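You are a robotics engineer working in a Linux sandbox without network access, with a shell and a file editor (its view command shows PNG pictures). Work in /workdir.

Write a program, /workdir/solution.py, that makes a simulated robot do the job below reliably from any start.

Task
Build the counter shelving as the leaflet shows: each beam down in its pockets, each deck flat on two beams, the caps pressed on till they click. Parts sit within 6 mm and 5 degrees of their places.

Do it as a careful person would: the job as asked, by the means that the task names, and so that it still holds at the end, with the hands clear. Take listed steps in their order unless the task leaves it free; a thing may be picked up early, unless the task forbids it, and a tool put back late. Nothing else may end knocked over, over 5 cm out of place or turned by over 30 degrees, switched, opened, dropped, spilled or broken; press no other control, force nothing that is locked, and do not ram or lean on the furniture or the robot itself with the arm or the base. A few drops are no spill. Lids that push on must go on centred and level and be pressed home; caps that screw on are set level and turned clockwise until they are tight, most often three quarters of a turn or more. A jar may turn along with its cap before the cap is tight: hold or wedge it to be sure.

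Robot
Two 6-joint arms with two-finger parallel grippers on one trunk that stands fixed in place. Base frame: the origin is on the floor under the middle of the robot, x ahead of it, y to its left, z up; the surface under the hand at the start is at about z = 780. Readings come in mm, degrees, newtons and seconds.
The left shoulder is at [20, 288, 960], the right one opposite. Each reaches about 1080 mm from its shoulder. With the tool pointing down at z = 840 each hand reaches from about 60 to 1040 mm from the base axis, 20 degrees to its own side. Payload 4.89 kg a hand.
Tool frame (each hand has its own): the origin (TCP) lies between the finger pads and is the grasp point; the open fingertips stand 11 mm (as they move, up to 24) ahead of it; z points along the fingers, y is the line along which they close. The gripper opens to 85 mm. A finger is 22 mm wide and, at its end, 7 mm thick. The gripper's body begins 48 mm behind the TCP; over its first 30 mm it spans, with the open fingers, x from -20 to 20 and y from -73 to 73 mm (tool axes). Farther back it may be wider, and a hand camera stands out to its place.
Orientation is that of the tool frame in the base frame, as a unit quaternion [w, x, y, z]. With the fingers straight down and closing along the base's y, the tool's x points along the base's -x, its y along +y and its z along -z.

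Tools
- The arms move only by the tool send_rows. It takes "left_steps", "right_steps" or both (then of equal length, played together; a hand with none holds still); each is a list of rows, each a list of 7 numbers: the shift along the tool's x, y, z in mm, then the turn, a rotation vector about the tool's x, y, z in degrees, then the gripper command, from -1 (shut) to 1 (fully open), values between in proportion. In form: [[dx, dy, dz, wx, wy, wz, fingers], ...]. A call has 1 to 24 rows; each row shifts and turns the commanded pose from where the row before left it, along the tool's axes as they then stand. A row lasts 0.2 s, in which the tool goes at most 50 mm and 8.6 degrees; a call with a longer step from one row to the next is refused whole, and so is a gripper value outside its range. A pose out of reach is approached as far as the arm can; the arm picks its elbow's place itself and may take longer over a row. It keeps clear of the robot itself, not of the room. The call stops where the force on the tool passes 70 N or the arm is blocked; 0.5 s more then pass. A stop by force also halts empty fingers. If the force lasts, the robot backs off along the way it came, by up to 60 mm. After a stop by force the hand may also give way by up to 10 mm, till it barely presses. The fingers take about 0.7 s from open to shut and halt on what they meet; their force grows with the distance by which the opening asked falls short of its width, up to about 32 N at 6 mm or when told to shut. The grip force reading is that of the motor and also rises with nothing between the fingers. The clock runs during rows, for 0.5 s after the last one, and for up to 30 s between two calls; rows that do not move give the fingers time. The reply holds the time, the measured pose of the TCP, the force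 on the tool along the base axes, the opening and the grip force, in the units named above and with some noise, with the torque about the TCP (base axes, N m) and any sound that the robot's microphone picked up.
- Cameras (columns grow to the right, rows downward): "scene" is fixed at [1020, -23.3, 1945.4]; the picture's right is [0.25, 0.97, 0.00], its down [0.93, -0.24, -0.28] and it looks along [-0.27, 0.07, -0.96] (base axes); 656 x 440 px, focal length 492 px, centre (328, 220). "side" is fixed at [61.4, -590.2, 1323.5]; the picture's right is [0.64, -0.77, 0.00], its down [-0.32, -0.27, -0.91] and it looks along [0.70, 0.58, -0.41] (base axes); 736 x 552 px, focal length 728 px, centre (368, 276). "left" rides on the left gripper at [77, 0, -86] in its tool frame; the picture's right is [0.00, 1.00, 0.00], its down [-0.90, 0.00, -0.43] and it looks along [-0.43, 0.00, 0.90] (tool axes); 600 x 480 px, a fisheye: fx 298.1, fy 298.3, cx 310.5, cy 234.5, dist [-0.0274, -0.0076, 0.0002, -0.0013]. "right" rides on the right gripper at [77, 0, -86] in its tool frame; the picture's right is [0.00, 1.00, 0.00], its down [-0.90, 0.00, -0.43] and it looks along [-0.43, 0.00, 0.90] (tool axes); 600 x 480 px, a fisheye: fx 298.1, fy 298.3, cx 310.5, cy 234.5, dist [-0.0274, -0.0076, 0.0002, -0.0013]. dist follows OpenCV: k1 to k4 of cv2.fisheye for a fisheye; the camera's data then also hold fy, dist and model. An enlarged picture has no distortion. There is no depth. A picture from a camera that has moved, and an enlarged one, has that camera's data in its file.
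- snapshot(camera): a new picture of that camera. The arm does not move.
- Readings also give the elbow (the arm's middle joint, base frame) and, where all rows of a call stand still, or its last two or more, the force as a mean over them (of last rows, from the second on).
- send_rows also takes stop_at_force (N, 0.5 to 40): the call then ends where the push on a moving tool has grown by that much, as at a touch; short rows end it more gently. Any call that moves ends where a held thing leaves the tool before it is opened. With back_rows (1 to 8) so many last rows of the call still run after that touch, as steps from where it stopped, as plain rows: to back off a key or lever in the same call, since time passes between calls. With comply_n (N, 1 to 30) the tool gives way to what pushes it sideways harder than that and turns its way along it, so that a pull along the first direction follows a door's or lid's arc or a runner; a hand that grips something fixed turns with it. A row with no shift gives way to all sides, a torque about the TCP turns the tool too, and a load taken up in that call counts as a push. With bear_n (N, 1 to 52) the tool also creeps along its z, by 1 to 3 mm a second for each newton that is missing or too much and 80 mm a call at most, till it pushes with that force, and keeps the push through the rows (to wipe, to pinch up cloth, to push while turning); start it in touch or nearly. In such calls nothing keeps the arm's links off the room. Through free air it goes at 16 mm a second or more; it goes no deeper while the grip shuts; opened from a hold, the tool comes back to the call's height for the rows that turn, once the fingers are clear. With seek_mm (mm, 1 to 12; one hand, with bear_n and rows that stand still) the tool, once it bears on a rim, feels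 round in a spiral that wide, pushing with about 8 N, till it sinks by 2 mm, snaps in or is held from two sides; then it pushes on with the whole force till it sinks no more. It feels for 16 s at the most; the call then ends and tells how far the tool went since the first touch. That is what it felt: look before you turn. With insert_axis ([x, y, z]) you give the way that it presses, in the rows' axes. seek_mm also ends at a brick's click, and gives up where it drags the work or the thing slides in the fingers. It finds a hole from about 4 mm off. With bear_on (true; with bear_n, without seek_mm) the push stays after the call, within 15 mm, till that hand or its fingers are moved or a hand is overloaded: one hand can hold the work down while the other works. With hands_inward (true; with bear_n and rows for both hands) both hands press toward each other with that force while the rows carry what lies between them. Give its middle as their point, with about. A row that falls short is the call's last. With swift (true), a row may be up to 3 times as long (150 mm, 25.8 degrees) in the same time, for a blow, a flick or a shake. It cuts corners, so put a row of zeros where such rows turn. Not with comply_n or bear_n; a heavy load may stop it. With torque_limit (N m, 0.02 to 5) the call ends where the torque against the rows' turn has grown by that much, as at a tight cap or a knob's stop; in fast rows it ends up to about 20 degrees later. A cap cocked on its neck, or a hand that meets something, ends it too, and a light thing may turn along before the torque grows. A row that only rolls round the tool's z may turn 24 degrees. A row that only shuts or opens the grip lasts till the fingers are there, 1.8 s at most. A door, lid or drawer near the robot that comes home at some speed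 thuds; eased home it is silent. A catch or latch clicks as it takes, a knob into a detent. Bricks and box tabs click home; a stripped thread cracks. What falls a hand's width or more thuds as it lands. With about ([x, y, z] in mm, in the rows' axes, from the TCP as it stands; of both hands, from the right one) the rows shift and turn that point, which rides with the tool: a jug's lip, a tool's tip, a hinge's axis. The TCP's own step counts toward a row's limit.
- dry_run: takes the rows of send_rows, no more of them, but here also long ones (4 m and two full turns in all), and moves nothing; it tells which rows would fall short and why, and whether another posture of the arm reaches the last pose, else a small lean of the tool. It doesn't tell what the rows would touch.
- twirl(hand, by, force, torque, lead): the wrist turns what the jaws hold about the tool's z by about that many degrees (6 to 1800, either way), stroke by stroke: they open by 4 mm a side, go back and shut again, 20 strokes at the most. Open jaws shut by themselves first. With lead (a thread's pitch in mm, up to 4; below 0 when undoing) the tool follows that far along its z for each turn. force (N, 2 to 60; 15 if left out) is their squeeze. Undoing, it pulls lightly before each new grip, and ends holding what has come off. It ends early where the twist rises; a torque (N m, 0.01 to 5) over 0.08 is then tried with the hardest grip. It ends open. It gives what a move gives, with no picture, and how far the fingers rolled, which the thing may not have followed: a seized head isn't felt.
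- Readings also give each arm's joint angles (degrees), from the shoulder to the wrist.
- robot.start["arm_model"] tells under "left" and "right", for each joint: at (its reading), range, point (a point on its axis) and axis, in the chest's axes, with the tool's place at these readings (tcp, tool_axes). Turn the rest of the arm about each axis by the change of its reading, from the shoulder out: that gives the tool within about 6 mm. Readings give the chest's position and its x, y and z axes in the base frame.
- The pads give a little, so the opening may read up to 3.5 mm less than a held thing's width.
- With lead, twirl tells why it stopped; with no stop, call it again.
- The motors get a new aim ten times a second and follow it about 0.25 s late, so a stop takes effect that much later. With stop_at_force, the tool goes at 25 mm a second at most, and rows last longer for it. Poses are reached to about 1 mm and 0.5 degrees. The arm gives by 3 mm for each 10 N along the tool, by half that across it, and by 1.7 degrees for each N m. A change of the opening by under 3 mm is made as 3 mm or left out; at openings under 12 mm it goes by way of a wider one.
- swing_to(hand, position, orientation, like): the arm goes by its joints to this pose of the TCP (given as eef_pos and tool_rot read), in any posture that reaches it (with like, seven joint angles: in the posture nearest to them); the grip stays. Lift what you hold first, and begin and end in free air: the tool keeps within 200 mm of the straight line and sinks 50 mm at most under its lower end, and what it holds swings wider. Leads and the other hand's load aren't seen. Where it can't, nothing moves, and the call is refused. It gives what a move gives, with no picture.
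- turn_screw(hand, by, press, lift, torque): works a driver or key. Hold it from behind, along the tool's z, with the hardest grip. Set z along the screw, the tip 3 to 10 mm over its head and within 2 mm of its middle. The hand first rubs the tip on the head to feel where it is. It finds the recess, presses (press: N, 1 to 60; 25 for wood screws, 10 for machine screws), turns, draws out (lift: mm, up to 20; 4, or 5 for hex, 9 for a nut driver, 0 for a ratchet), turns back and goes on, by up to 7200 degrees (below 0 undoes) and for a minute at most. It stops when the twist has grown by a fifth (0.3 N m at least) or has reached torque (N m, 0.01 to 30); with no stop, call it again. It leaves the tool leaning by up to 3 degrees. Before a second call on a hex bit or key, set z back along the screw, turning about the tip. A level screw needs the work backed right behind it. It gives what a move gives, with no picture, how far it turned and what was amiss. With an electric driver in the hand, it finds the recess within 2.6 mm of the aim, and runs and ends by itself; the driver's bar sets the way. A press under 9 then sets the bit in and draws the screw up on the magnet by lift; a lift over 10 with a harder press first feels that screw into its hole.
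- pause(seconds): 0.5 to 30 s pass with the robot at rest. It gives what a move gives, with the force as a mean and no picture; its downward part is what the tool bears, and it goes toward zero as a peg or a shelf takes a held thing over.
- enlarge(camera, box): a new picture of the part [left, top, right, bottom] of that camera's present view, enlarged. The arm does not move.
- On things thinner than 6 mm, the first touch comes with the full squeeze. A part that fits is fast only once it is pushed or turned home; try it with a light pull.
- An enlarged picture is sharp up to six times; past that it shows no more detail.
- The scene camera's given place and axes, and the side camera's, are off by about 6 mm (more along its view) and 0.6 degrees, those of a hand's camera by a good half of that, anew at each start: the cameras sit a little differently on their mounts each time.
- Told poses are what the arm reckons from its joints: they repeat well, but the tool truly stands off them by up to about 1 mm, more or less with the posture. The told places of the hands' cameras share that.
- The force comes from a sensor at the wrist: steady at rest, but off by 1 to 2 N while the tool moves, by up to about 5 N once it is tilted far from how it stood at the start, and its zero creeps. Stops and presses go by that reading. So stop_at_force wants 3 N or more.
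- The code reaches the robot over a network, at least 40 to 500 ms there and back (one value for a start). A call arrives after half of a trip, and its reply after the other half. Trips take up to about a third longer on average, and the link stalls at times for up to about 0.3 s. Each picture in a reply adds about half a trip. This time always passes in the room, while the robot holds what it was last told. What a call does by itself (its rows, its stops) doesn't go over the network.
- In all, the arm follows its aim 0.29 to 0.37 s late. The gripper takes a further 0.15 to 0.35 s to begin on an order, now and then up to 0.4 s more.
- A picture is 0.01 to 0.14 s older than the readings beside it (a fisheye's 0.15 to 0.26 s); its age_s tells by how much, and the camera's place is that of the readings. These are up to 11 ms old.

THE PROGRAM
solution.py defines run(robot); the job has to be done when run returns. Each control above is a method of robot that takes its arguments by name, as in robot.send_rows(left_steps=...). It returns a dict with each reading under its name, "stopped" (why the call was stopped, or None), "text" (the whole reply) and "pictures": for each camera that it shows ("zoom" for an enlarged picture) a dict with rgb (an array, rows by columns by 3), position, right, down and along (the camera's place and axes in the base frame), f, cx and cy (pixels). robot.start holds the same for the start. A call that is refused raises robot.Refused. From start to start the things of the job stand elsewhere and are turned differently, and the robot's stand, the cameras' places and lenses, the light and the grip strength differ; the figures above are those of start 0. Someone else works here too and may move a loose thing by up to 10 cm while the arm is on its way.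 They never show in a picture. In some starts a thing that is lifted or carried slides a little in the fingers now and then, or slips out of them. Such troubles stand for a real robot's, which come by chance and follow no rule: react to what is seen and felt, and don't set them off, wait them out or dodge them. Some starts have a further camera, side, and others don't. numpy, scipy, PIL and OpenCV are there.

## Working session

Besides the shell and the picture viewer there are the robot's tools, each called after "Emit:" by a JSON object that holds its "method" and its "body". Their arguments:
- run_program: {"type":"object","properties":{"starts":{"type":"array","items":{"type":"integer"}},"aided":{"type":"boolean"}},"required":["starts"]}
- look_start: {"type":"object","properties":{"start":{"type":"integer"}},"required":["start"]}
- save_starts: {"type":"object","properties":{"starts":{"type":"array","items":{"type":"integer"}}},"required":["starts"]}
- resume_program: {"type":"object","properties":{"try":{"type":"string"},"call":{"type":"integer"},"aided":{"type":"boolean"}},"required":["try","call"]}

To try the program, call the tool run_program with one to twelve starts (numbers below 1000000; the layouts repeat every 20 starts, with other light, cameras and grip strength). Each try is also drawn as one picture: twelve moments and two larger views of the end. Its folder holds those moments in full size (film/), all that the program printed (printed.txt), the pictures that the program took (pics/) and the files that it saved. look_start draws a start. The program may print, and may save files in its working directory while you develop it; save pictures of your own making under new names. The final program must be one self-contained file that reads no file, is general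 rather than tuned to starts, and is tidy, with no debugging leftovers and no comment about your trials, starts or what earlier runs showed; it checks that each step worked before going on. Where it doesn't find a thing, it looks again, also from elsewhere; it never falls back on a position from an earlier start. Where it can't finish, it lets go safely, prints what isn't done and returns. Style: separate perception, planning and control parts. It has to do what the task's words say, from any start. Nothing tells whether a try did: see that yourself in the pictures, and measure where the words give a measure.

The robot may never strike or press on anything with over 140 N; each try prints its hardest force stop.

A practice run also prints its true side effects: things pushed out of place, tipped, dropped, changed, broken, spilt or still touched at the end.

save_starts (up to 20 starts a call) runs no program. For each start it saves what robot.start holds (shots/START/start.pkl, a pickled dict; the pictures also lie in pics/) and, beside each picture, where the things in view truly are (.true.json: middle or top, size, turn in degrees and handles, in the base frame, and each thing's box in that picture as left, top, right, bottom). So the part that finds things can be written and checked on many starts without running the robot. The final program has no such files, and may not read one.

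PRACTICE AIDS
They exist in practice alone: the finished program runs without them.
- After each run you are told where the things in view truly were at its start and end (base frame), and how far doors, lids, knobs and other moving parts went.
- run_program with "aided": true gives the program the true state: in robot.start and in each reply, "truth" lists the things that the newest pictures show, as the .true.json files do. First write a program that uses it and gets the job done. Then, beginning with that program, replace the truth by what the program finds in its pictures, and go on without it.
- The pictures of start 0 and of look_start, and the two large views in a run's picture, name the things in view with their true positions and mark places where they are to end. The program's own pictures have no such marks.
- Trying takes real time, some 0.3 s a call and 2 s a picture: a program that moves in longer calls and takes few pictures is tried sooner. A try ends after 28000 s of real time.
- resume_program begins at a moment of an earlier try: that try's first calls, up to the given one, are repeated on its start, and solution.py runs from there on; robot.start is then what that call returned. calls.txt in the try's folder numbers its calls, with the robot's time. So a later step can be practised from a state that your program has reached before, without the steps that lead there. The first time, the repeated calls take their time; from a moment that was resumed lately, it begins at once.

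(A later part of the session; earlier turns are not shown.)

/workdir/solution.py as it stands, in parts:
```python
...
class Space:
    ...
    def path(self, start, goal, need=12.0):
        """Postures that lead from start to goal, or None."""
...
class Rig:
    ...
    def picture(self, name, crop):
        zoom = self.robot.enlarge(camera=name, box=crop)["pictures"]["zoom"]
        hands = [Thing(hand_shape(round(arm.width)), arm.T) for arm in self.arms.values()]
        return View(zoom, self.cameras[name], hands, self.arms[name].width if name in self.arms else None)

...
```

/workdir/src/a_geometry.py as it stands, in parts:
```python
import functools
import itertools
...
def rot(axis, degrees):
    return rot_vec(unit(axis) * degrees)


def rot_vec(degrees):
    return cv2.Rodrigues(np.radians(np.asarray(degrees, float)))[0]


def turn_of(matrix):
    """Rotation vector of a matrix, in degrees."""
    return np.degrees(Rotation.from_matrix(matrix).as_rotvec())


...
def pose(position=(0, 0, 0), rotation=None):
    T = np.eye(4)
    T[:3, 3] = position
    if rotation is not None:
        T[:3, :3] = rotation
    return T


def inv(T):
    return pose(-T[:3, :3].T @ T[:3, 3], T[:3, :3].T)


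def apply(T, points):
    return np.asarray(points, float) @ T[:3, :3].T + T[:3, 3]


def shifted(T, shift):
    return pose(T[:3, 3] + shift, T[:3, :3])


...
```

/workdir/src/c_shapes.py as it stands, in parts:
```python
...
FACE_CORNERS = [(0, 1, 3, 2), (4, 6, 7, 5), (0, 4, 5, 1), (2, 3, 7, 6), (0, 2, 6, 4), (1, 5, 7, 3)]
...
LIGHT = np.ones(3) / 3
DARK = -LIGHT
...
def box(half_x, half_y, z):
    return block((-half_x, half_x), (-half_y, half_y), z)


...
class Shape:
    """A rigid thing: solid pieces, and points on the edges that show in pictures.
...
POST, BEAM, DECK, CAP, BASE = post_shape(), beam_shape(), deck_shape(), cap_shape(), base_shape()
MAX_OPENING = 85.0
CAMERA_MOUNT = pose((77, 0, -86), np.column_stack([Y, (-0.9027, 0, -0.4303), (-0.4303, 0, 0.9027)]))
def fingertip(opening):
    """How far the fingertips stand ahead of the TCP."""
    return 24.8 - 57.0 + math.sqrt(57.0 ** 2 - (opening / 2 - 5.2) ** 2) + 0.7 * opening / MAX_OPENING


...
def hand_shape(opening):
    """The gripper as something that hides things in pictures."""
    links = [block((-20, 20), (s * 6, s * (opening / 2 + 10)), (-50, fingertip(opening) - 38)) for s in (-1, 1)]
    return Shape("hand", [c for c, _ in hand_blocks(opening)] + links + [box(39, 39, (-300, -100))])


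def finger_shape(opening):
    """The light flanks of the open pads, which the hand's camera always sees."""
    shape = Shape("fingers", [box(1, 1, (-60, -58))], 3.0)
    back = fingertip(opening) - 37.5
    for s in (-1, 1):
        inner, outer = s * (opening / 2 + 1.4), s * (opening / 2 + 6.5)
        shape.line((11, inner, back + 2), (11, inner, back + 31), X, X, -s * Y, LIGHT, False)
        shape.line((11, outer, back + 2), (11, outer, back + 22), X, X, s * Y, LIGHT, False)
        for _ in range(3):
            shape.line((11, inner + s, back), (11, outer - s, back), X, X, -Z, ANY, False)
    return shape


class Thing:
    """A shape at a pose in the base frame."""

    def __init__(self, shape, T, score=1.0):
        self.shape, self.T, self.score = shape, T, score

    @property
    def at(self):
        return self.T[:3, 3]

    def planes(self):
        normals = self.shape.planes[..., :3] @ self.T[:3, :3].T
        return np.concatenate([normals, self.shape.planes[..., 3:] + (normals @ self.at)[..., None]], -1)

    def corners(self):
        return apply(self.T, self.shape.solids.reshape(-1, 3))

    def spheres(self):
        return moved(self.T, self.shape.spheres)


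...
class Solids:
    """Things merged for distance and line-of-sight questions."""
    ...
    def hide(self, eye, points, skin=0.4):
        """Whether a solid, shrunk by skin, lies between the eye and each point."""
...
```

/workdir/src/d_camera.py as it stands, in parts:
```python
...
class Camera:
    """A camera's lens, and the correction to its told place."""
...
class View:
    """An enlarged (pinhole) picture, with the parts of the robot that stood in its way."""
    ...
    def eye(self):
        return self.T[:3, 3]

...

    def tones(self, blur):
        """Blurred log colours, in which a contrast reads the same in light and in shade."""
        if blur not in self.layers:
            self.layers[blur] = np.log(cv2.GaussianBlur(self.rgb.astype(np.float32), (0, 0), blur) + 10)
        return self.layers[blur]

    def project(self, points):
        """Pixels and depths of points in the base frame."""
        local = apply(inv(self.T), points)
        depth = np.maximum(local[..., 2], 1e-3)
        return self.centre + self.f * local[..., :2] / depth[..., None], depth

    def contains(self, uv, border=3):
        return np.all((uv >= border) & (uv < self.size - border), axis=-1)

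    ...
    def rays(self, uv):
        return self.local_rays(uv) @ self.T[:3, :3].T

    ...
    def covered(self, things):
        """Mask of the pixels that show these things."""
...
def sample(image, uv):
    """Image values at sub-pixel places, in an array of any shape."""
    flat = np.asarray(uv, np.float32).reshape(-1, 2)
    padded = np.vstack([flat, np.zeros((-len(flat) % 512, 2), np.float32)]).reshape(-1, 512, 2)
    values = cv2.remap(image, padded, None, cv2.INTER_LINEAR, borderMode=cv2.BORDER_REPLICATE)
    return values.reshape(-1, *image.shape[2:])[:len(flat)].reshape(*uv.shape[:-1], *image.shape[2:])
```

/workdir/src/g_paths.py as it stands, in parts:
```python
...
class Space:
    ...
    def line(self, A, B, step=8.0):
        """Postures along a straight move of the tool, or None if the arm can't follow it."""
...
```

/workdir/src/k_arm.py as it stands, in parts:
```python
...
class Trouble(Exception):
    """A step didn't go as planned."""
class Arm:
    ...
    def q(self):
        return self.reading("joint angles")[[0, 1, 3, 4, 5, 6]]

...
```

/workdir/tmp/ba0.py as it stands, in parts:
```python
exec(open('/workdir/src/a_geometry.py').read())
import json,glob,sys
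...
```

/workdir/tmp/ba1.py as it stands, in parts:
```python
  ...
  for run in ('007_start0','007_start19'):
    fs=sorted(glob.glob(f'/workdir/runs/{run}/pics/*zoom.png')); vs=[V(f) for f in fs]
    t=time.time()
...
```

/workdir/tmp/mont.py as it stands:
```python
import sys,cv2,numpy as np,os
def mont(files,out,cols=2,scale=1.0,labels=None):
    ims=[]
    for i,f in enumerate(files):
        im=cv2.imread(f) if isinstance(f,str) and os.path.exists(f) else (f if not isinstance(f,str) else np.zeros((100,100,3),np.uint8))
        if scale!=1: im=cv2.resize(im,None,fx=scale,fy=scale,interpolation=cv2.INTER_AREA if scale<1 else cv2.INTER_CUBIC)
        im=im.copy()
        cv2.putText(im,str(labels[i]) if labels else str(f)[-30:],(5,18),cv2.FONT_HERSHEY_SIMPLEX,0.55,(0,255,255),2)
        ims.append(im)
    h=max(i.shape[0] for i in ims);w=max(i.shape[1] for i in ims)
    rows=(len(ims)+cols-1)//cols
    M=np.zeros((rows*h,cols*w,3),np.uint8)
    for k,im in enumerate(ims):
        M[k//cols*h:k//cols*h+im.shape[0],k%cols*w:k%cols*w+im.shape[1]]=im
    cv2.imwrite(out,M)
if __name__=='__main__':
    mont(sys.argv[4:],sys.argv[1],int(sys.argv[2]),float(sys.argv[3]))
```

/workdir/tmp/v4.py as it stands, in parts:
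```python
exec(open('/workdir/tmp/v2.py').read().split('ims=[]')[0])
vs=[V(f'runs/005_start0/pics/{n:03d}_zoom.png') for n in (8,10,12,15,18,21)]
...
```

```bash
cd /workdir
python3 - <<'EOF'
import re
s=open('/workdir/src/d_camera.py').read()
old=s[s.index("    def tones(self, blur):"):s.index("    def project(self, points):")]
new='''    def blurred(self, blur):
        if blur not in self.layers:
            self.layers[blur] = cv2.GaussianBlur(self.rgb.astype(np.float32), (0, 0), blur) + 10
        return self.layers[blur]

'''
s=s.replace(old,new)
open('/workdir/src/d_camera.py','w').write(s)
EOF
cat > src/e_fit.py <<'EOF'


# ---------------------------------------------------------------- perception: fitting shapes to edges

class Sighting:
    """The edge points of a thing that one view should show, matched to the edges in its picture."""

    def __init__(self, view, thing, hiders):
        self.view = view
        edges, R = thing.shape.edges, thing.T[:3, :3]
        points = apply(thing.T, edges[:, :3])
        uv, depth = view.project(points)
        sight = (view.eye - points) @ R
        sight /= np.linalg.norm(sight, axis=1, keepdims=True)
        one, two = (sight * edges[:, 6:9]).sum(1), (sight * edges[:, 9:12]).sum(1)
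        shown = np.where(edges[:, 18] > 0, one * two < 0, one > 0.25) & view.contains(uv, 4) & (depth > 25)
        shown &= (edges[:, 19] == 0) | (edges[:, 19] * one * view.f / depth > 3)
        shown &= np.abs((sight * edges[:, 3:6]).sum(1)) < 0.96
        shown[shown] = ~hiders.hide(view.eye, points[shown])
        self.edges = edges[shown]

    def match(self, T, reach):
        """Looks up to reach (mm) across each edge. Sets the offsets (mm), their weights and their gradients."""
        view, edges, R = self.view, self.edges, T[:3, :3]
        self.points = apply(T, edges[:, :3])
        uv, depth = view.project(self.points)
        along = view.project(self.points + edges[:, 3:6] @ R.T)[0] - uv
        outward = view.project(self.points + edges[:, 12:15] @ R.T)[0] - uv
        along /= np.maximum(np.linalg.norm(along, axis=1, keepdims=True), 1e-9)
        normal = along[:, ::-1] * (1, -1)
        normal *= np.where((normal * outward).sum(1) < 0, -1, 1)[:, None]
        self.pixel = float(np.median(depth)) / view.f
        span = max(reach / self.pixel, 2.0)
        step = max(span / 10, 0.7)
        offsets = np.arange(-math.ceil(span / step) - 2, math.ceil(span / step) + 3) * step
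        places = uv[:, None] + offsets[:, None] * normal[:, None]
        image = view.blurred(0.7 if step < 1.2 else 1.5)
        sideways = along[:, None] * min(1.2 / self.pixel, 4.0)
        profile = sum(sample(image, places + k * sideways) for k in (-1, 0, 1))
        profile = np.log(profile) if span > 5 else profile / profile.mean(1, keepdims=True)
        change = profile[:, :-2] - profile[:, 2:]
        contrast = edges[:, None, 15:18]
        response = np.where(contrast.any(2), (change * contrast).sum(2), np.abs(change).mean(2))
        peak = (response[:, 1:-1] >= response[:, :-2]) & (response[:, 1:-1] > response[:, 2:])
        strength = np.maximum(response[:, 1:-1], 0) * peak
        strength = strength ** 2 / (strength ** 2 + 0.06 ** 2) * strength ** 0.3
        best = np.argmax(strength * (1 - 0.5 * (offsets[2:-2] / offsets[-1]) ** 2), axis=1)
        rows = np.arange(len(best))
        before, top, after = (response[rows, best + k] for k in range(3))
        fraction = np.clip(0.5 * (before - after) / np.minimum(before - 2 * top + after, -1e-9), -0.5, 0.5)
        self.weight = peak[rows, best] * np.maximum(top, 0) ** 2 / (top ** 2 + 0.06 ** 2)
        self.offset = (offsets[best + 2] + fraction * step) * depth / view.f
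        slope = -((uv - view.centre) * normal).sum(1, keepdims=True) / view.f
        self.gradient = np.hstack([normal, slope]) @ view.T[:3, :3].T

    def jacobian(self, centre):
        """Change of the offsets with a shift (mm) of the thing and a turn (degrees) about the centre."""
        return np.hstack([self.gradient, np.cross(self.points - centre, self.gradient) * (math.pi / 180)])


def sightings_of(thing, views, others):
    found = []
    for view in views:
        uv, depth = view.project(thing.corners())
        if (depth > 25).any() and (uv.max(0) > 0).all() and (uv.min(0) < view.size).all():
            found.append(Sighting(view, thing, Solids([thing, *others, *view.blockers])))
    return [s for s in found if len(s.edges) >= 4]


FREE = np.array([30.0, 30.0, 30.0, 20.0, 20.0, 20.0])


def fit(thing, views, others=(), reaches=(6, 3, 1.5, 1), slack=FREE):
    """Moves a thing till its edges lie on those in the views.

    slack tells how far it may shift (mm) along and turn (degrees) about its own axes. The result's
    score is the share of its visible edge points that were found; its support is their number."""
    T, sightings = thing.T, []
    for stage, reach in enumerate(reaches):
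        if stage % 2 == 0:
            sightings = sightings_of(Thing(thing.shape, T), views, others)
        if not sightings:
            return Thing(thing.shape, thing.T, 0.0)
        for s in sightings:
            s.match(T, reach)
        J = np.vstack([s.jacobian(T[:3, 3]) for s in sightings])
        J = np.hstack([J[:, :3] @ T[:3, :3], J[:, 3:] @ T[:3, :3]])
        offset, weight = (np.concatenate([getattr(s, name) for s in sightings]) for name in ("offset", "weight"))
        noise = np.concatenate([np.full(len(s.offset), math.hypot(0.25, 0.6 * s.pixel)) for s in sightings])
        back = inv(T) @ thing.T
        pull, step = np.r_[back[:3, 3], turn_of(back[:3, :3])] / slack ** 2, np.zeros(6)
        for scale in np.geomspace(max(reach, 1.0), max(reach / 4, 0.4), 5):
            w = weight / (1 + ((offset - J @ step) / np.maximum(scale, noise)) ** 2) ** 2 / (3 * noise) ** 2
            step = np.linalg.solve((J.T * w) @ J + np.diag(slack ** -2.0), (J.T * w) @ offset + pull)
        T = T @ pose(step[:3], rot_vec(step[3:]))
    found = weight * np.exp(-0.5 * ((offset - J @ step) / (1.8 * noise)) ** 2)
    return Thing(thing.shape, T, float(found.sum() / (len(found) + 3)), float(found.sum()))


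def best_fit(guesses, views, others=(), reaches=(6, 3, 1.5, 1), slack=FREE):
    return max((fit(guess, views, others, reaches, slack) for guess in guesses), key=lambda thing: thing.score)


# ---------------------------------------------------------------- perception: camera calibration

def ray_gaps(eye_a, rays_a, eye_b, rays_b):
    """How far two rays pass each other, and their lengths to that place."""
    across, base = np.cross(rays_a, rays_b), eye_b - eye_a
    square = np.maximum((across ** 2).sum(1), 1e-9)
    lengths = [(np.cross(base, rays) * across).sum(1) / square for rays in (rays_b, rays_a)]
    return (base * across).sum(1) / np.sqrt(square), *lengths


def feature_pairs(views):
    """Pixels that show the same spot in two views."""
    sift, matcher, features, pairs = cv2.SIFT_create(1200, contrastThreshold=0.015), cv2.BFMatcher(), [], []
    for view in views:
        clear = 1 - cv2.dilate(view.covered(view.blockers), np.ones((15, 15), np.uint8))
        points, marks = sift.detectAndCompute(cv2.cvtColor(view.rgb, cv2.COLOR_RGB2GRAY), clear)
        features.append((np.array([p.pt for p in points]) - 0.25, marks))
    for (a, (uv_a, marks_a)), (b, (uv_b, marks_b)) in itertools.combinations(zip(views, features), 2):
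        if min(len(uv_a), len(uv_b)) < 10 or np.linalg.norm(a.eye - b.eye) < 60:
            continue
        good = [(m.queryIdx, m.trainIdx) for m, n in matcher.knnMatch(marks_a, marks_b, k=2) if m.distance < 0.75 * n.distance]
        if len(good) >= 8:
            at_a, at_b = uv_a[[i for i, _ in good]], uv_b[[j for _, j in good]]
            miss, *lengths = ray_gaps(a.eye, a.rays(at_a), b.eye, b.rays(at_b))
            keep = np.flatnonzero((np.abs(miss) < 20) & (np.min(lengths, 0) > 120) & (np.max(lengths, 0) < 800))
            keep = keep[::1 + len(keep) // 60]
            if len(keep) >= 6:
                pairs.append((a, at_a[keep], b, at_b[keep]))
    return pairs


def calibrate(views):
    """Corrects the cameras' told places, so that the views agree with each other and with the fingers."""
    cameras = list(dict.fromkeys(view.camera for view in views))
    pairs, slack = feature_pairs(views), np.tile([4.0, 4.0, 6.0, 0.4, 0.4, 0.4], len(cameras))
    fingers = [(view, Thing(finger_shape(view.opening), view.tool)) for view in views]

    def correct(values):
        for camera, v in zip(cameras, values.reshape(-1, 6)):
            camera.correction = pose(v[:3], rot_vec(v[3:]))

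    def misses(values, marks):
        correct(values)
        terms = []
        for a, at_a, b, at_b in pairs:
            miss, length_a, length_b = ray_gaps(a.eye, a.rays(at_a), b.eye, b.rays(at_b))
            terms.append(miss * 900 / np.clip(length_a + length_b, 500, 2000))
        for view, points, planes, weight in marks:
            terms.append((apply(inv(view.T), points) * planes).sum(1) * weight)
        return np.concatenate(terms + [values / slack * 2])

    values, marks = np.zeros(len(slack)), []
    for scale, reach in ((4.0, 4.0), (1.0, 3.0), (1.0, 1.0), (1.0, None)):
        values = optimize.least_squares(misses, values, args=(marks,), loss="cauchy", f_scale=scale, x_scale=slack,
                                        diff_step=1e-4, max_nfev=15).x
        correct(values)
        marks = []
        for view, thing in fingers if reach else ():
            found = fit(thing, [view.unblocked()], reaches=(8, reach, reach), slack=np.array([8, 8, 8, 0.1, 0.1, 0.1]))
            s = Sighting(view, found, Solids([]))
            s.match(found.T, 0.8)
            if found.score > 0.4:
                planes = s.gradient @ view.T[:3, :3]
                planes[:, 2] -= s.offset / view.project(s.points)[1]
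                marks.append((view, apply(thing.T, s.edges[:, :3]), planes, s.weight))
EOF
python3 - <<'EOF'
s=open('/workdir/src/c_shapes.py').read()
s=s.replace('''    def __init__(self, shape, T, score=1.0):
        self.shape, self.T, self.score = shape, T, score''','''    def __init__(self, shape, T, score=1.0, support=0.0):
        self.shape, self.T, self.score, self.support = shape, T, score, support''')
s=s.replace("import functools","import copy\nimport functools")
open('/workdir/src/c_shapes.py','w').write(s)
s=open('/workdir/src/a_geometry.py').read()
s=s.replace("import functools","import copy\nimport functools")
open('/workdir/src/a_geometry.py','w').write(s)
s=open('/workdir/src/d_camera.py').read()
s=s.replace('''    def blurred(self, blur):''','''    def unblocked(self):
        view = copy.copy(self)
        view.blockers = []
        return view

    def blurred(self, blur):''')
open('/workdir/src/d_camera.py','w').write(s)
EOF
cat > tmp/lib.sh <<'EOF'
#!/bin/bash
# builds tmp/lib.py (all sources) for offline tests without touching solution.py
cd /workdir; cat src/*.py > tmp/lib.py
EOF
chmod +x tmp/lib.sh
cat > tmp/data.py <<'EOF'
import os,sys,glob,json,pickle,time
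os.system('/workdir/tmp/lib.sh'); sys.path.insert(0,'/workdir/tmp')
from lib import *
from mont import mont
np.set_printoptions(precision=2,suppress=True,linewidth=170)
def folder(k): return sorted(glob.glob(f'/workdir/runs/0[01][019]_start{k}'))[-1]
def pic(f):
    p=json.load(open(f.replace('.png','.json'))); p['rgb']=cv2.imread(f)[:,:,::-1].copy(); return p
KS=list(range(20))
def load(k,cal=True):
    d=folder(k)
    cams={n:Camera(pic(f'{d}/pics/000_{n}.png')) for n in('right','left')}
    meta=pickle.load(open(d+'/survey.pkl','rb'))
    views=[View(pic(f),cams[s],[Thing(hand_shape(85),T) for T in Ts],o) for f,(s,o,Ts) in zip(sorted(glob.glob(d+'/pics/*zoom.png')),meta)]
    truth={}
    for t in pickle.load(open(d+'/truth.pkl','rb')):
        for x in t or []: truth[(x['name'],tuple(x['centre']))]=x
    if cal:
        f=f'/workdir/tmp/cal/{k}.pkl'
        if not os.path.exists(f):
            calibrate(views); os.makedirs('/workdir/tmp/cal',exist_ok=True); pickle.dump({n:c.correction for n,c in cams.items()},open(f,'wb'))
        for n,c in pickle.load(open(f,'rb')).items(): cams[n].correction=c
    return views,list(truth.values()),cams
def vec(T): return np.r_[T[:3,3],turn_of(T[:3,:3])]
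def draw(view,things,others=(),scale=1,img=None):
    im=cv2.resize(view.rgb[:,:,::-1],None,fx=scale,fy=scale,interpolation=cv2.INTER_CUBIC) if img is None else img
    for t in things:
        s=Sighting(view,t,Solids([t,*[o for o in others if o is not t],*view.blockers]))
        if not len(s.edges): continue
        s.match(t.T,1)
        for p,w,o in zip(view.project(s.points)[0],s.weight,s.offset):
            g=w*np.exp(-0.5*(o/(1.8*math.hypot(.25,.6*s.pixel)))**2)
            cv2.circle(im,tuple((((p+.5)*scale-.5)*16).round().astype(int)),16,(0,int(255*g),int(255*(1-g))),-1,cv2.LINE_AA,4)
    return im
def wire(view,things,scale=1,img=None,col=(255,255,0)):
    im=cv2.resize(view.rgb[:,:,::-1],None,fx=scale,fy=scale,interpolation=cv2.INTER_CUBIC) if img is None else img
    for t in things:
        for s in t.shape.solids:
            uv,d=view.project(apply(t.T,s))
            if d.min()<15 or np.abs(uv).max()>1e4: continue
            uv=(((uv+.5)*scale-.5)*16).round().astype(np.int32)
            for f in FACE_CORNERS: cv2.polylines(im,[uv[list(f)]],True,col,1,cv2.LINE_AA,4)
    return im
EOF
cat > tmp/t2.py <<'EOF'
from data import *
for k in (0,1,2,3):
    views,truth,cams=load(k,False)
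    t=time.time(); calibrate(views); print(k,vec(cams['right'].correction),vec(cams['left'].correction),round(time.time()-t,1))
    if k==0:
        ims=[draw(v.unblocked(),[Thing(finger_shape(v.opening),v.tool)],scale=3)[1300:,300:1500] for v in (views[1],views[7])]
        mont(ims,'/workdir/tmp/m1.png',1,1,['r','l'])
EOF
cd tmp && python3 t2.py
```

```text
0 [ 3.31 -1.62 -5.76 -0.29 -0.11  0.23] [-0.92 -0.82 -5.59 -0.05 -0.26  0.24] 2.3
1 [-0.21 -1.32  5.22  0.2   0.03 -0.09] [ 0.22  4.5   2.02 -0.15 -0.14  0.03] 2.3
2 [-0.24 -0.9   1.23 -0.01  0.09 -0.26] [-1.02  0.49 -2.91  0.04  0.22  0.51] 2.1
3 [-0.2   4.52  4.64 -0.4  -0.13 -0.04] [-1.15  0.93 -1.12  0.08  0.01  0.04] 1.9
```

View /workdir/tmp/m1.png

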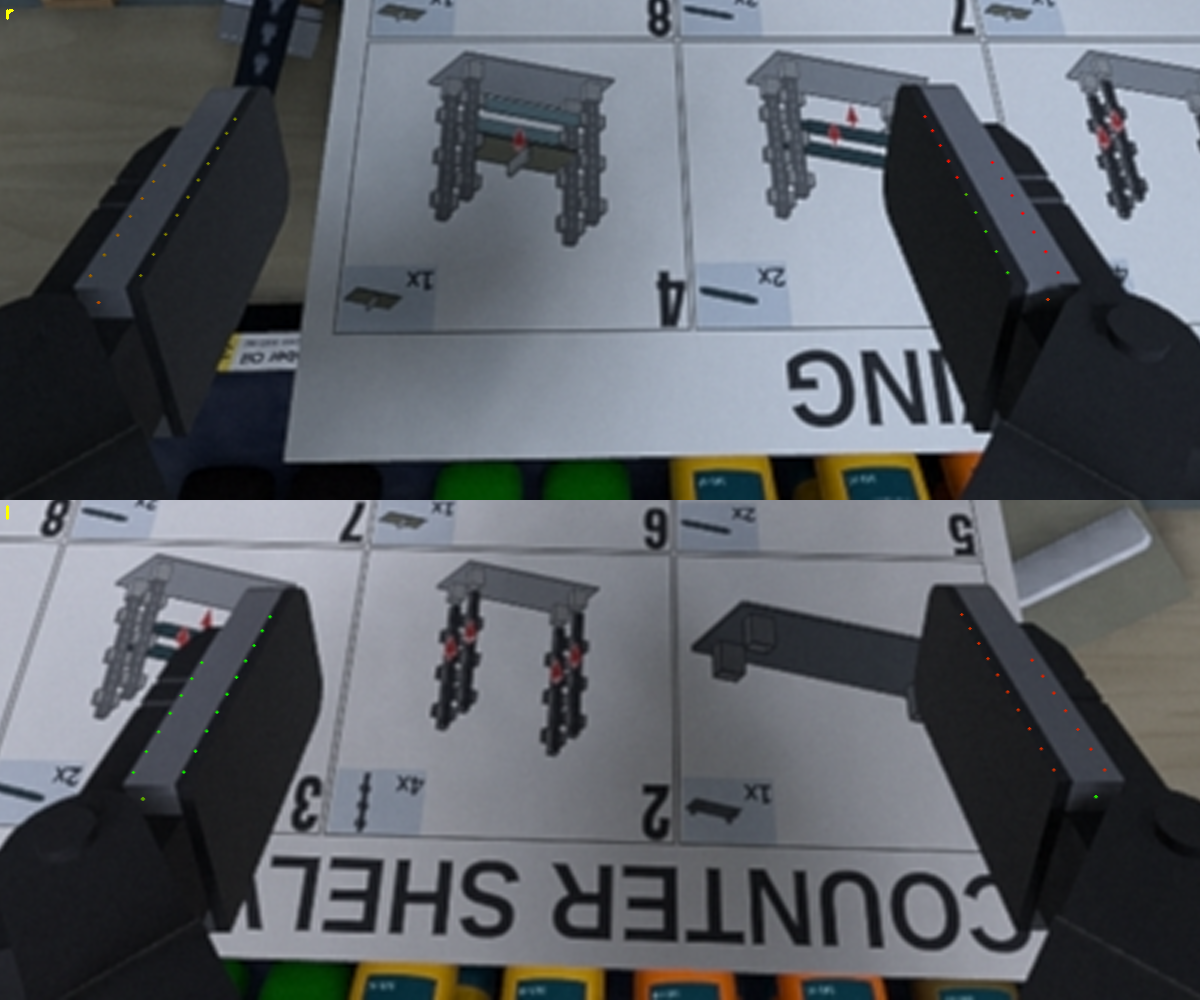

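```bash
cd /workdir/tmp && cat > t3.py <<'EOF'
from data import *
import lib
out={}
for k in KS:
    if k==14: continue
    views,truth,cams=load(k,False)
    pairs=feature_pairs(views); cs=[cams['right'],cams['left']]
    slack=np.tile([4.0,4.0,6.0,0.4,0.4,0.4],2)
    def f(x):
        for c,v in zip(cs,x.reshape(-1,6)): c.correction=pose(v[:3],rot_vec(v[3:]))
        r=[]
        for a,ua,b,ub in pairs:
            m,la,lb=ray_gaps(a.eye,a.rays(ua),b.eye,b.rays(ub)); r.append(m*900/np.clip(la+lb,500,2000))
        return np.concatenate(r+[x/slack*0.5])
    x=np.zeros(12)+1e-3
    for sc in (4,1,.7): x=optimize.least_squares(f,x,loss='cauchy',f_scale=sc,x_scale=slack).x
    r=f(x); out[k]=x
    print(k,x,len(r),round(np.median(np.abs(r)),2))
pickle.dump(out,open('epi.pkl','wb')); A=np.array(list(out.values())); print(A.mean(0),A.std(0))
EOF
python3 t3.py
```

```text
0 [ 3.52 -1.65 -5.77 -0.3  -0.13  0.23 -0.94 -0.89 -5.53 -0.07 -0.26  0.24] 961 0.51
1 [-0.2  -1.62  5.78  0.19  0.04 -0.1   0.2   4.61  2.19 -0.14 -0.16  0.05] 536 1.13
2 [-0.33 -1.01  1.32 -0.02  0.1  -0.25 -1.27  0.86 -3.05  0.07  0.25  0.51] 458 0.65
3 [-0.39  4.15  4.71 -0.44 -0.13 -0.03 -1.35  1.   -1.12  0.09  0.02  0.05] 484 1.09
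4 [-0.34 -3.65 -2.32 -0.06 -0.28  0.04 -1.27  0.54 -7.02 -0.18 -0.07  0.12] 826 0.55
5 [-1.66 -0.42  2.15  0.16  0.04 -0.14  1.54 -2.78 -4.78  0.27 -0.05 -0.07] 896 0.42
6 [-1.33 -5.4  -0.1  -0.57  0.12 -0.19 -2.56 -2.78  6.42 -0.01 -0.04  0.06] 879 0.76
7 [-1.26  2.03 -4.22  0.28 -0.03  0.08  1.33  1.21 -0.53 -0.2   0.19  0.07] 530 0.82
8 [-1.    2.55  5.67  0.13 -0.14 -0.02 -1.9   2.34 -4.44  0.29  0.08  0.  ] 848 0.55
9 [-0.64  2.71 -6.73  0.21  0.03  0.06  5.58 -0.05  4.04 -0.05 -0.12 -0.23] 827 0.55
10 [ 0.31 -1.53 -0.2   0.12  0.16 -0.09 -0.32 -0.18 -4.56  0.15 -0.08 -0.16] 858 0.5
11 [ 2.72 -1.19 -0.82 -0.41 -0.27  0.1  -4.36 -1.45  0.84 -0.22  0.05  0.04] 884 0.66
12 [ 0.46 -0.76  4.32 -0.15 -0.11 -0.27  1.36 -5.72 -2.65  0.28  0.08  0.15] 900 0.53
13 [-0.84 -2.54 -0.37 -0.3  -0.43  0.07 -2.08 -1.49  1.25 -0.09 -0.26  0.19] 930 0.46
15 [  1.99  -1.59   4.75  -0.29  -0.18   0.14 -12.16 -12.43  11.66  -0.94   0.75   0.3 ] 439 1.26
16 [-0.31 -2.42  2.41 -0.3  -0.25  0.29 -1.23 -2.99  2.38  0.17 -0.23 -0.16] 904 0.41
17 [ 2.22 -2.46 -2.23 -0.22  0.2  -0.46  2.06  1.61  1.42  0.16 -0.1  -0.19] 826 0.56
18 [-3.07  4.32  0.93 -0.11  0.14  0.08  0.71 -0.71 -6.48 -0.13 -0.35  0.3 ] 986 0.55
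19 [ 0.22 -2.63  2.01  0.01 -0.17  0.1  -1.86  3.66 -0.31  0.1   0.35 -0.16] 514 0.96
[ 0.   -0.69  0.59 -0.11 -0.07 -0.02 -0.97 -0.82 -0.54 -0.02  0.    0.06] [1.58 2.57 3.61 0.24 0.17 0.18 3.37 3.63 4.62 0.27 0.25 0.19]
```

```bash
cd /workdir/tmp && cat > t4.py <<'EOF'
from data import *
ims=[]
for k in (0,3,8,12):
    views,truth,cams=load(k,False)
    m=np.median([v.rgb for v in views[:6]],0)[440:600,80:220]
    m=np.clip((m/255)**0.6*330,0,255).astype(np.uint8)
    ims.append(cv2.resize(m[:,:,::-1],None,fx=4,fy=4,interpolation=cv2.INTER_CUBIC))
    print(views[0].f,views[0].centre,[v.opening for v in views])
    print([vec(inv(v.blockers[0].T)@v.told@inv(CAMERA_MOUNT)) for v in views[:3]])
mont(ims,'m1.png',2,1,'abcd')
EOF
python3 t4.py
```

```text
300.9 [300.6 414.4] [85.2, 85.2, 85.2, 85.2, 85.2, 85.2, 85.2, 85.2, 85.2, 85.2, 85.2, 85.2]
[array([-0.36, -0.07,  0.53, -0.04,  0.06, -0.01]), array([-0.2 , -0.58, -0.05, -0.09,  0.11,  0.03]), array([-0.43, -0.31,  0.29,  0.01,  0.1 ,  0.13])]
300.9 [300.6 414.4] [85.2, 85.2, 85.2, 85.2, 85.2, 85.2, 85.2, 85.2, 85.2, 85.2, 85.2, 85.2]
[array([-0.49,  0.01,  0.53, -0.05,  0.05, -0.05]), array([-0.73, -0.7 ,  0.33, -0.07, -0.03,  0.  ]), array([-0.47, -0.25, -0.18, -0.1 , -0.04, -0.04])]
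300.9 [300.6 414.4] [85.2, 85.2, 85.2, 85.2, 85.2, 85.2, 85.2, 85.2, 85.2, 85.2, 85.2, 85.2]
[array([0.23, 0.63, 0.23, 0.02, 0.07, 0.  ]), array([-0.34,  0.69,  0.44, -0.04, -0.01,  0.1 ]), array([-0.46,  0.71,  0.11, -0.04,  0.07,  0.03])]
300.9 [300.6 414.4] [85.2, 85.2, 85.2, 85.2, 85.2, 85.2, 85.2, 85.2, 85.2, 85.2, 85.2, 85.2]
[array([-0.7 ,  0.27,  0.01,  0.09, -0.12, -0.02]), array([-0.59, -0.19,  0.48,  0.18,  0.07,  0.09]), array([-0.5 , -0.24,  0.22,  0.17,  0.1 ,  0.06])]
```

View /workdir/tmp/m1.png

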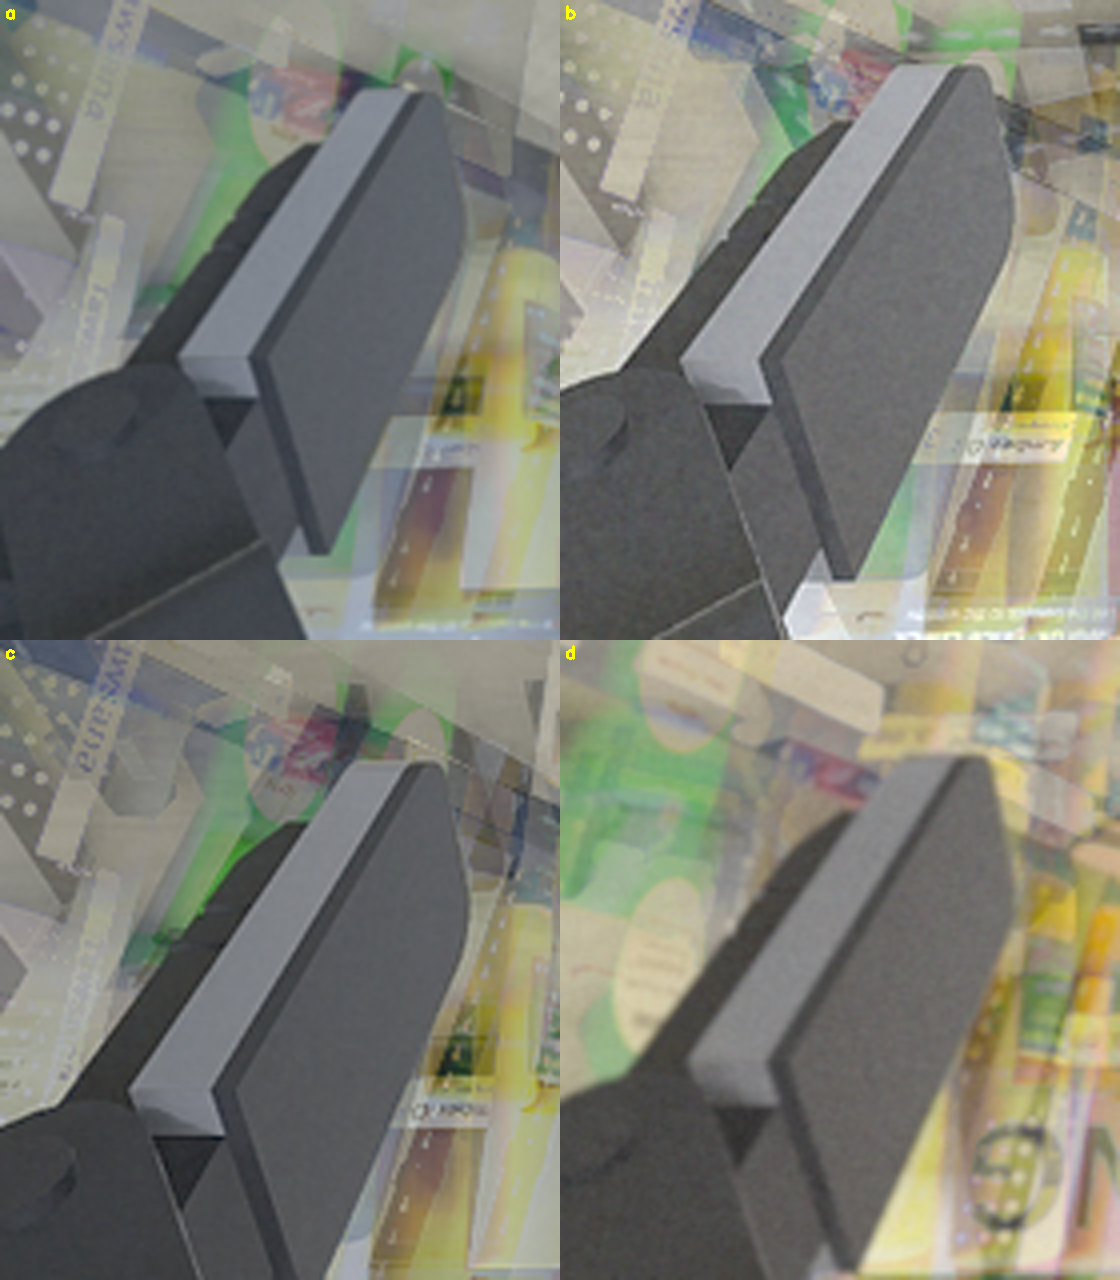

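```bash
cd /workdir/tmp && cat > t5.py <<'EOF'
from data import *
epi=pickle.load(open('epi.pkl','rb'))
def shape(p,opening=85.2):
    a,b,c,back,tip,far=p
    sh=Shape('f',[box(1,1,(-60,-58))],1.5); h=opening/2; ids=[]
    for s in(-1,1):
        L=[((11,s*(h+a),back+2),(11,s*(h+a),back+29),X,-s*Y,LIGHT),((11,s*(h+b),back+2),(11,s*(h+b),back+20),X,s*Y,LIGHT),
           ((c,s*(h+a+.5),back),(c,s*(h+a+3.5),back),-Z,-X,LIGHT),((c+.3,s*(h+a),back),(10.7,s*(h+a),back),-Z,-s*Y,LIGHT),
           ((-far,s*h,back+3),(-far,s*h,back+28),-s*Y,-X,DARK),((-6,s*h,tip),(6,s*h,tip),-s*Y,Z,DARK)]
        for i,(u,v,n,o,con) in enumerate(L):
            m=len(sh.edges); sh.line(u,v,n,n,o,con,False); ids+=[i+(6 if s>0 else 0)]*(len(sh.edges)-m)
    return sh,np.array(ids)
cams_=[]
for k in epi:
    views,truth,cams=load(k,False)
    for j,vs in enumerate((views[:6],views[6:])):
        v=vs[0].unblocked(); v.rgb=np.mean([w.rgb for w in vs],0).astype(np.float32); v.layers={}
        v.told=CAMERA_MOUNT.copy(); x=epi[k][6*j:6*j+6]; v.camera.correction=pose((0,0,0),rot_vec(x[3:]))
        cams_.append((k,j,v,x))
p=np.array([1.3,6.5,7.5,-25.6,11.9,11.])
Ts=[np.eye(4)]*len(cams_)
for it in range(4):
    sh,ids=shape(p); rows=[]; res=[];sc=[]
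    sh2=[shape(p+1e-2*np.eye(6)[i])[0] for i in range(6)]
    H=np.zeros((6,6)); g=np.zeros(6); per=[[] for _ in range(12)]
    for n,(k,j,v,x) in enumerate(cams_):
        if it==0:
            gs=[Thing(sh,pose(CAMERA_MOUNT[:3,:3]@d)) for d in itertools.product((-4,0,4),(-4,0,4),(-5,0,5))]
            t=best_fit(gs,[v],reaches=(4,3,2,1,.6),slack=np.array([8,8,8,.05,.05,.05]))
        else: t=fit(Thing(sh,Ts[n]),[v],reaches=(1,.6,.6),slack=np.array([8,8,8,.02,.02,.02]))
        Ts[n]=pose(t.at); sc.append(t.score)
        s=Sighting(v,t,Solids([])); 
        keep=(v.contains(v.project(apply(t.T,sh.edges[:,:3]))[0],4)); s.edges=sh.edges[keep]; s.match(t.T,.7)
        w=s.weight/(1+(s.offset/.3)**2)**2
        Jp=np.stack([(s.gradient*(q.edges[keep,:3]-sh.edges[keep,:3])).sum(1)/1e-2 if len(q.edges)==len(sh.edges) else 0*w for q in sh2],1)
        Jt=s.gradient; P=np.linalg.solve((Jt.T*w)@Jt,(Jt.T*w)); Jr=Jp-Jt@(P@Jp); r=s.offset-Jt@(P@s.offset)
        H+=(Jr.T*w)@Jr; g+=(Jr.T*w)@r
        for i in range(12):
            m=(ids[keep]==i)&(s.weight>.4)
            if m.any(): per[i].append(np.median(s.offset[m]))
    H[3,3]+=1e6
    p=p+np.linalg.solve(H+1e-3*np.eye(6),g); print(p,np.mean(sc),np.min(sc))
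print([ (round(np.mean(q),2),round(np.std(q),2),len(q)) for q in per])
A=np.array([np.r_[-CAMERA_MOUNT[:3,:3].T@T[:3,3],x[:3]] for T,(k,j,v,x) in zip(Ts,cams_)])
print(np.c_[A,sc][:16]); d=A[:,:3]-A[:,3:]; print(A.mean(0),A.std(0),np.median(d,0),np.median(np.abs(d-np.median(d,0)),0))
EOF
python3 t5.py
```

```text
[  1.23   6.29   7.5  -25.6   12.    11.07] 0.0 0.0
[  0.9    5.82   7.56 -25.6   12.49  11.44] 0.0 0.0
[  0.37   5.17   7.64 -25.6   13.2   12.05] 0.0 0.0
[ -0.05   4.62   7.66 -25.6   13.65  12.5 ] 0.0 0.0
[(np.float64(-0.03), np.float64(0.53), 36), (np.float64(0.11), np.float64(0.46), 23), (np.float64(-0.1), np.float64(0.44), 26), (np.float64(0.08), np.float64(0.31), 16), (np.float64(0.06), np.float64(0.37), 37), (np.float64(0.16), np.float64(0.51), 21), (np.float64(-0.14), np.float64(0.52), 24), (np.float64(0.08), np.float64(0.52), 10), (np.float64(0.03), np.float64(0.49), 23), (np.float64(-0.07), np.float64(0.45), 13), (np.float64(-0.11), np.float64(0.5), 19), (np.float64(0.06), np.float64(0.71), 11)]
[[ 4.    4.    5.    3.52 -1.65 -5.77  0.  ]
 [ 4.    4.    5.   -0.94 -0.89 -5.53  0.  ]
 [ 4.    4.    5.   -0.2  -1.62  5.78  0.  ]
 [ 4.    4.    5.    0.2   4.61  2.19  0.  ]
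 [ 4.    4.    5.   -0.33 -1.01  1.32  0.  ]
 [ 4.    4.    5.   -1.27  0.86 -3.05  0.  ]
 [ 4.    4.    5.   -0.39  4.15  4.71  0.  ]
 [ 4.    4.    5.   -1.35  1.   -1.12  0.  ]
 [ 4.    4.    5.   -0.34 -3.65 -2.32  0.  ]
 [ 4.    4.    5.   -1.27  0.54 -7.02  0.  ]
 [ 4.    4.    5.   -1.66 -0.42  2.15  0.  ]
 [ 4.    4.    5.    1.54 -2.78 -4.78  0.  ]
 [ 4.    4.    5.   -1.33 -5.4  -0.1   0.  ]
 [ 4.    4.    5.   -2.56 -2.78  6.42  0.  ]
 [ 4.    4.    5.   -1.26  2.03 -4.22  0.  ]
 [ 4.    4.    5.    1.33  1.21 -0.53  0.  ]]
[ 4.    4.    5.   -0.49 -0.76  0.03] [0.   0.   0.   2.68 3.15 4.18] [4.36 4.95 5.15] [0.98 1.75 2.54]
```

```bash
cd /workdir/tmp && python3 - <<'EOF'
s=open('/workdir/src/e_fit.py').read()
old=s[s.index("def sightings_of"):s.index("FREE = ")]
new='''def sightings_of(thing, views, others):
    points = apply(thing.T, thing.shape.edges[::3, :3])
    found = [Sighting(view, thing, Solids([thing, *others, *view.blockers])) for view in views
             if view.contains(view.project(points)[0]).any()]
    return [s for s in found if len(s.edges) >= 4]


'''
open('/workdir/src/e_fit.py','w').write(s.replace(old,new))
EOF
sed -i 's/print(\[ (round(np.mean(q),2),round(np.std(q),2),len(q)) for q in per\])/print(np.array([(np.mean(q),np.std(q),len(q)) for q in per]).T)/' t5.py; python3 t5.py
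```

```text
[  1.3    6.43   7.12 -25.6   11.86  11.08] 0.9384737330331568 0.8997199127996051
[  1.31   6.43   7.03 -25.6   11.83  11.08] 0.9412883711188663 0.8969617465175924
[  1.31   6.43   7.01 -25.6   11.83  11.08] 0.941574086869096 0.896604181542283
[  1.31   6.43   7.01 -25.6   11.83  11.08] 0.9414254535096718 0.8965408848178814
[[-0.01  0.01  0.01 -0.01  0.01  0.01  0.   -0.01 -0.04  0.02 -0.01 -0.01]
 [ 0.04  0.02  0.12  0.08  0.04  0.08  0.03  0.02  0.09  0.07  0.03  0.08]
 [38.   38.   38.   38.   38.   38.   38.   38.   38.   38.   38.   38.  ]]
[[ 2.92 -0.05 -4.7   3.52 -1.65 -5.77  0.94]
 [-1.41  0.4  -5.32 -0.94 -0.89 -5.53  0.95]
 [ 0.13 -1.36  6.93 -0.2  -1.62  5.78  0.94]
 [ 0.36  3.58  3.49  0.2   4.61  2.19  0.95]
 [-0.26 -1.56  2.35 -0.33 -1.01  1.32  0.95]
 [-1.34  1.04 -1.82 -1.27  0.86 -3.05  0.95]
 [ 0.29  3.35  5.91 -0.39  4.15  4.71  0.94]
 [ 0.43  0.39 -0.04 -1.35  1.   -1.12  0.95]
 [ 0.01 -4.63 -0.05 -0.34 -3.65 -2.32  0.91]
 [-0.81  0.19 -6.55 -1.27  0.54 -7.02  0.96]
 [-1.83  1.52  2.19 -1.66 -0.42  2.15  0.93]
 [ 1.42 -0.61 -4.96  1.54 -2.78 -4.78  0.95]
 [-2.68 -1.83 -2.26 -1.33 -5.4  -0.1   0.93]
 [-0.82  1.72  4.23 -2.56 -2.78  6.42  0.96]
 [-0.8   0.24 -1.88 -1.26  2.03 -4.22  0.91]
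 [ 1.66 -0.41  1.34  1.33  1.21 -0.53  0.96]]
[-0.34  0.02  0.82 -0.49 -0.76  0.03] [1.9  2.02 4.24 2.68 3.15 4.18] [-0.14  0.33  0.99] [0.47 0.95 0.76]
```

```bash
cd /workdir/tmp && python3 - <<'EOF'
s=open('/workdir/src/c_shapes.py').read()
old=s[s.index("def finger_shape(opening):"):s.index("class Thing:")]
new='''def finger_shape():
    """The edges of the wide open pads that the hand's own camera sees."""
    shape = Shape("fingers", [box(1, 1, (-60, -58))], 1.5)
    half, tip, back = 42.6, 11.1, -26.35
    for s in (-1, 1):
        rubber, inner, outer = s * half, s * (half + 1.31), s * (half + 6.43)
        for a, b, face, out, contrast in (
                ((11, inner, back + 2), (11, inner, back + 29), X, -s * Y, LIGHT),
                ((11, outer, back + 2), (11, outer, back + 20), X, s * Y, LIGHT),
                ((7, inner + 0.5 * s, back), (7, inner + 3.5 * s, back), -Z, -X, LIGHT),
                ((7.5, inner, back), (10.7, inner, back), -Z, -s * Y, LIGHT),
                ((-11.1, rubber, back + 3), (-11.1, rubber, back + 28), -s * Y, -X, DARK),
                ((-6, rubber, tip), (6, rubber, tip), -s * Y, Z, DARK)):
            shape.line(a, b, face, face, out, contrast, False)
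    return shape


'''
s=s.replace(old,new)
s=s.replace("return 24.8 - 57.0 + math.sqrt(57.0 ** 2 - (opening / 2 - 5.2) ** 2) + 0.7 * opening / MAX_OPENING","return 24.5 - 57.0 + math.sqrt(57.0 ** 2 - (opening / 2 - 5.2) ** 2) + 0.5 * opening / MAX_OPENING")
open('/workdir/src/c_shapes.py','w').write(s)
s=open('/workdir/src/e_fit.py').read()
s=s[:s.index("def calibrate(views):")]+'''def finger_offset(views):
    """Where the TCP lies in the frame of the camera that took these views, all with the hand wide open."""
    steady = copy.copy(views[0])
    steady.rgb, steady.told = np.mean([view.rgb for view in views], 0), CAMERA_MOUNT
    steady.layers, steady.blockers = {}, []
    shape = finger_shape()
    guesses = [Thing(shape, pose(shift)) for shift in itertools.product((-5, 0, 5), (-4, 0, 4), (-6, 0, 6))]
    fingers = best_fit(guesses, [steady], reaches=(4, 3, 2, 1, 0.6), slack=np.array([8, 8, 8, 0.02, 0.02, 0.02]))
    if fingers.score < 0.5:
        raise Trouble("a hand's camera doesn't show its fingers")
    return apply(inv(steady.T), fingers.at - 7 * Z)


def calibrate(views):
    """Corrects the cameras' told places, so that the views agree with each other and with the fingers."""
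    cameras = list(dict.fromkeys(view.camera for view in views))
    seen = [finger_offset([view for view in views if view.camera is camera]) for camera in cameras]
    told, pairs = apply(inv(CAMERA_MOUNT), -7 * Z), feature_pairs(views)

    def misses(turns):
        for camera, turn, offset in zip(cameras, turns.reshape(-1, 3), seen):
            camera.correction = pose(told - rot_vec(turn) @ offset, rot_vec(turn))
        terms = [turns * 1.5]
        for a, at_a, b, at_b in pairs:
            miss, length_a, length_b = ray_gaps(a.eye, a.rays(at_a), b.eye, b.rays(at_b))
            terms.append(miss * 900 / np.clip(length_a + length_b, 500, 2000))
        return np.concatenate(terms)

    turns = np.full(3 * len(cameras), 1e-3)
    for scale in (3.0, 1.0, 0.6):
        turns = optimize.least_squares(misses, turns, loss="cauchy", f_scale=scale, max_nfev=20).x
    misses(turns)
'''
open('/workdir/src/e_fit.py','w').write(s)
s=open('/workdir/src/d_camera.py').read()
s=s.replace('''    def unblocked(self):
        view = copy.copy(self)
        view.blockers = []
        return view

''','')
open('/workdir/src/d_camera.py','w').write(s)
EOF
cat > t6.py <<'EOF'
from data import *
KIND={'shelving post':POST,'shelving beam':BEAM,'shelving deck':DECK,'post cap':CAP}
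E={'r':[],'l':[],'b':[]}
for k in KS:
    if k==14: continue
    t0=time.time(); views,truth,cams=load(k)
    errs={'r':[],'l':[],'b':[]}
    for x in truth:
        sh=KIND[x['name']]
        if sh is POST or x.get('tilt',0)>1: continue
        T=pose(x['centre'],rot(Z,x['yaw']))
        if sh is DECK: T=shifted(T,-11.5*Z)
        for n,vs in (('r',views[:6]),('l',views[6:]),('b',views)):
            t=fit(Thing(sh,T),vs)
            if t.score>.5 and t.support>60: errs[n].append(np.r_[t.at-T[:3,3],t.score,[BEAM,DECK,CAP].index(sh)])
    for n in errs: E[n]+=errs[n]
    print(k,vec(cams['right'].correction)[3:],vec(cams['left'].correction)[3:],*[np.mean(errs[n],0)[:4] for n in 'rl'],round(time.time()-t0))
for n in E:
    A=np.array(E[n])
    for i in range(3): print(n,i,A[A[:,4]==i].mean(0),A[A[:,4]==i].std(0),(A[:,4]==i).sum())
EOF
rm -rf cal; python3 t6.py
```

```text
numpy/_core/fromnumeric.py:3860: RuntimeWarning: Mean of empty slice.
  return _methods._mean(a, axis=axis, dtype=dtype,
numpy/_core/_methods.py:144: RuntimeWarning: invalid value encountered in scalar divide
  ret = ret.dtype.type(ret / rcount)
Traceback (most recent call last):
  File "/workdir/tmp/t6.py", line 17, in <module>
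    print(k,vec(cams['right'].correction)[3:],vec(cams['left'].correction)[3:],*[np.mean(errs[n],0)[:4] for n in 'rl'],round(time.time()-t0))
                                                                                 ~~~~~~~~~~~~~~~~~~^^^^
IndexError: invalid index to scalar variable.
```

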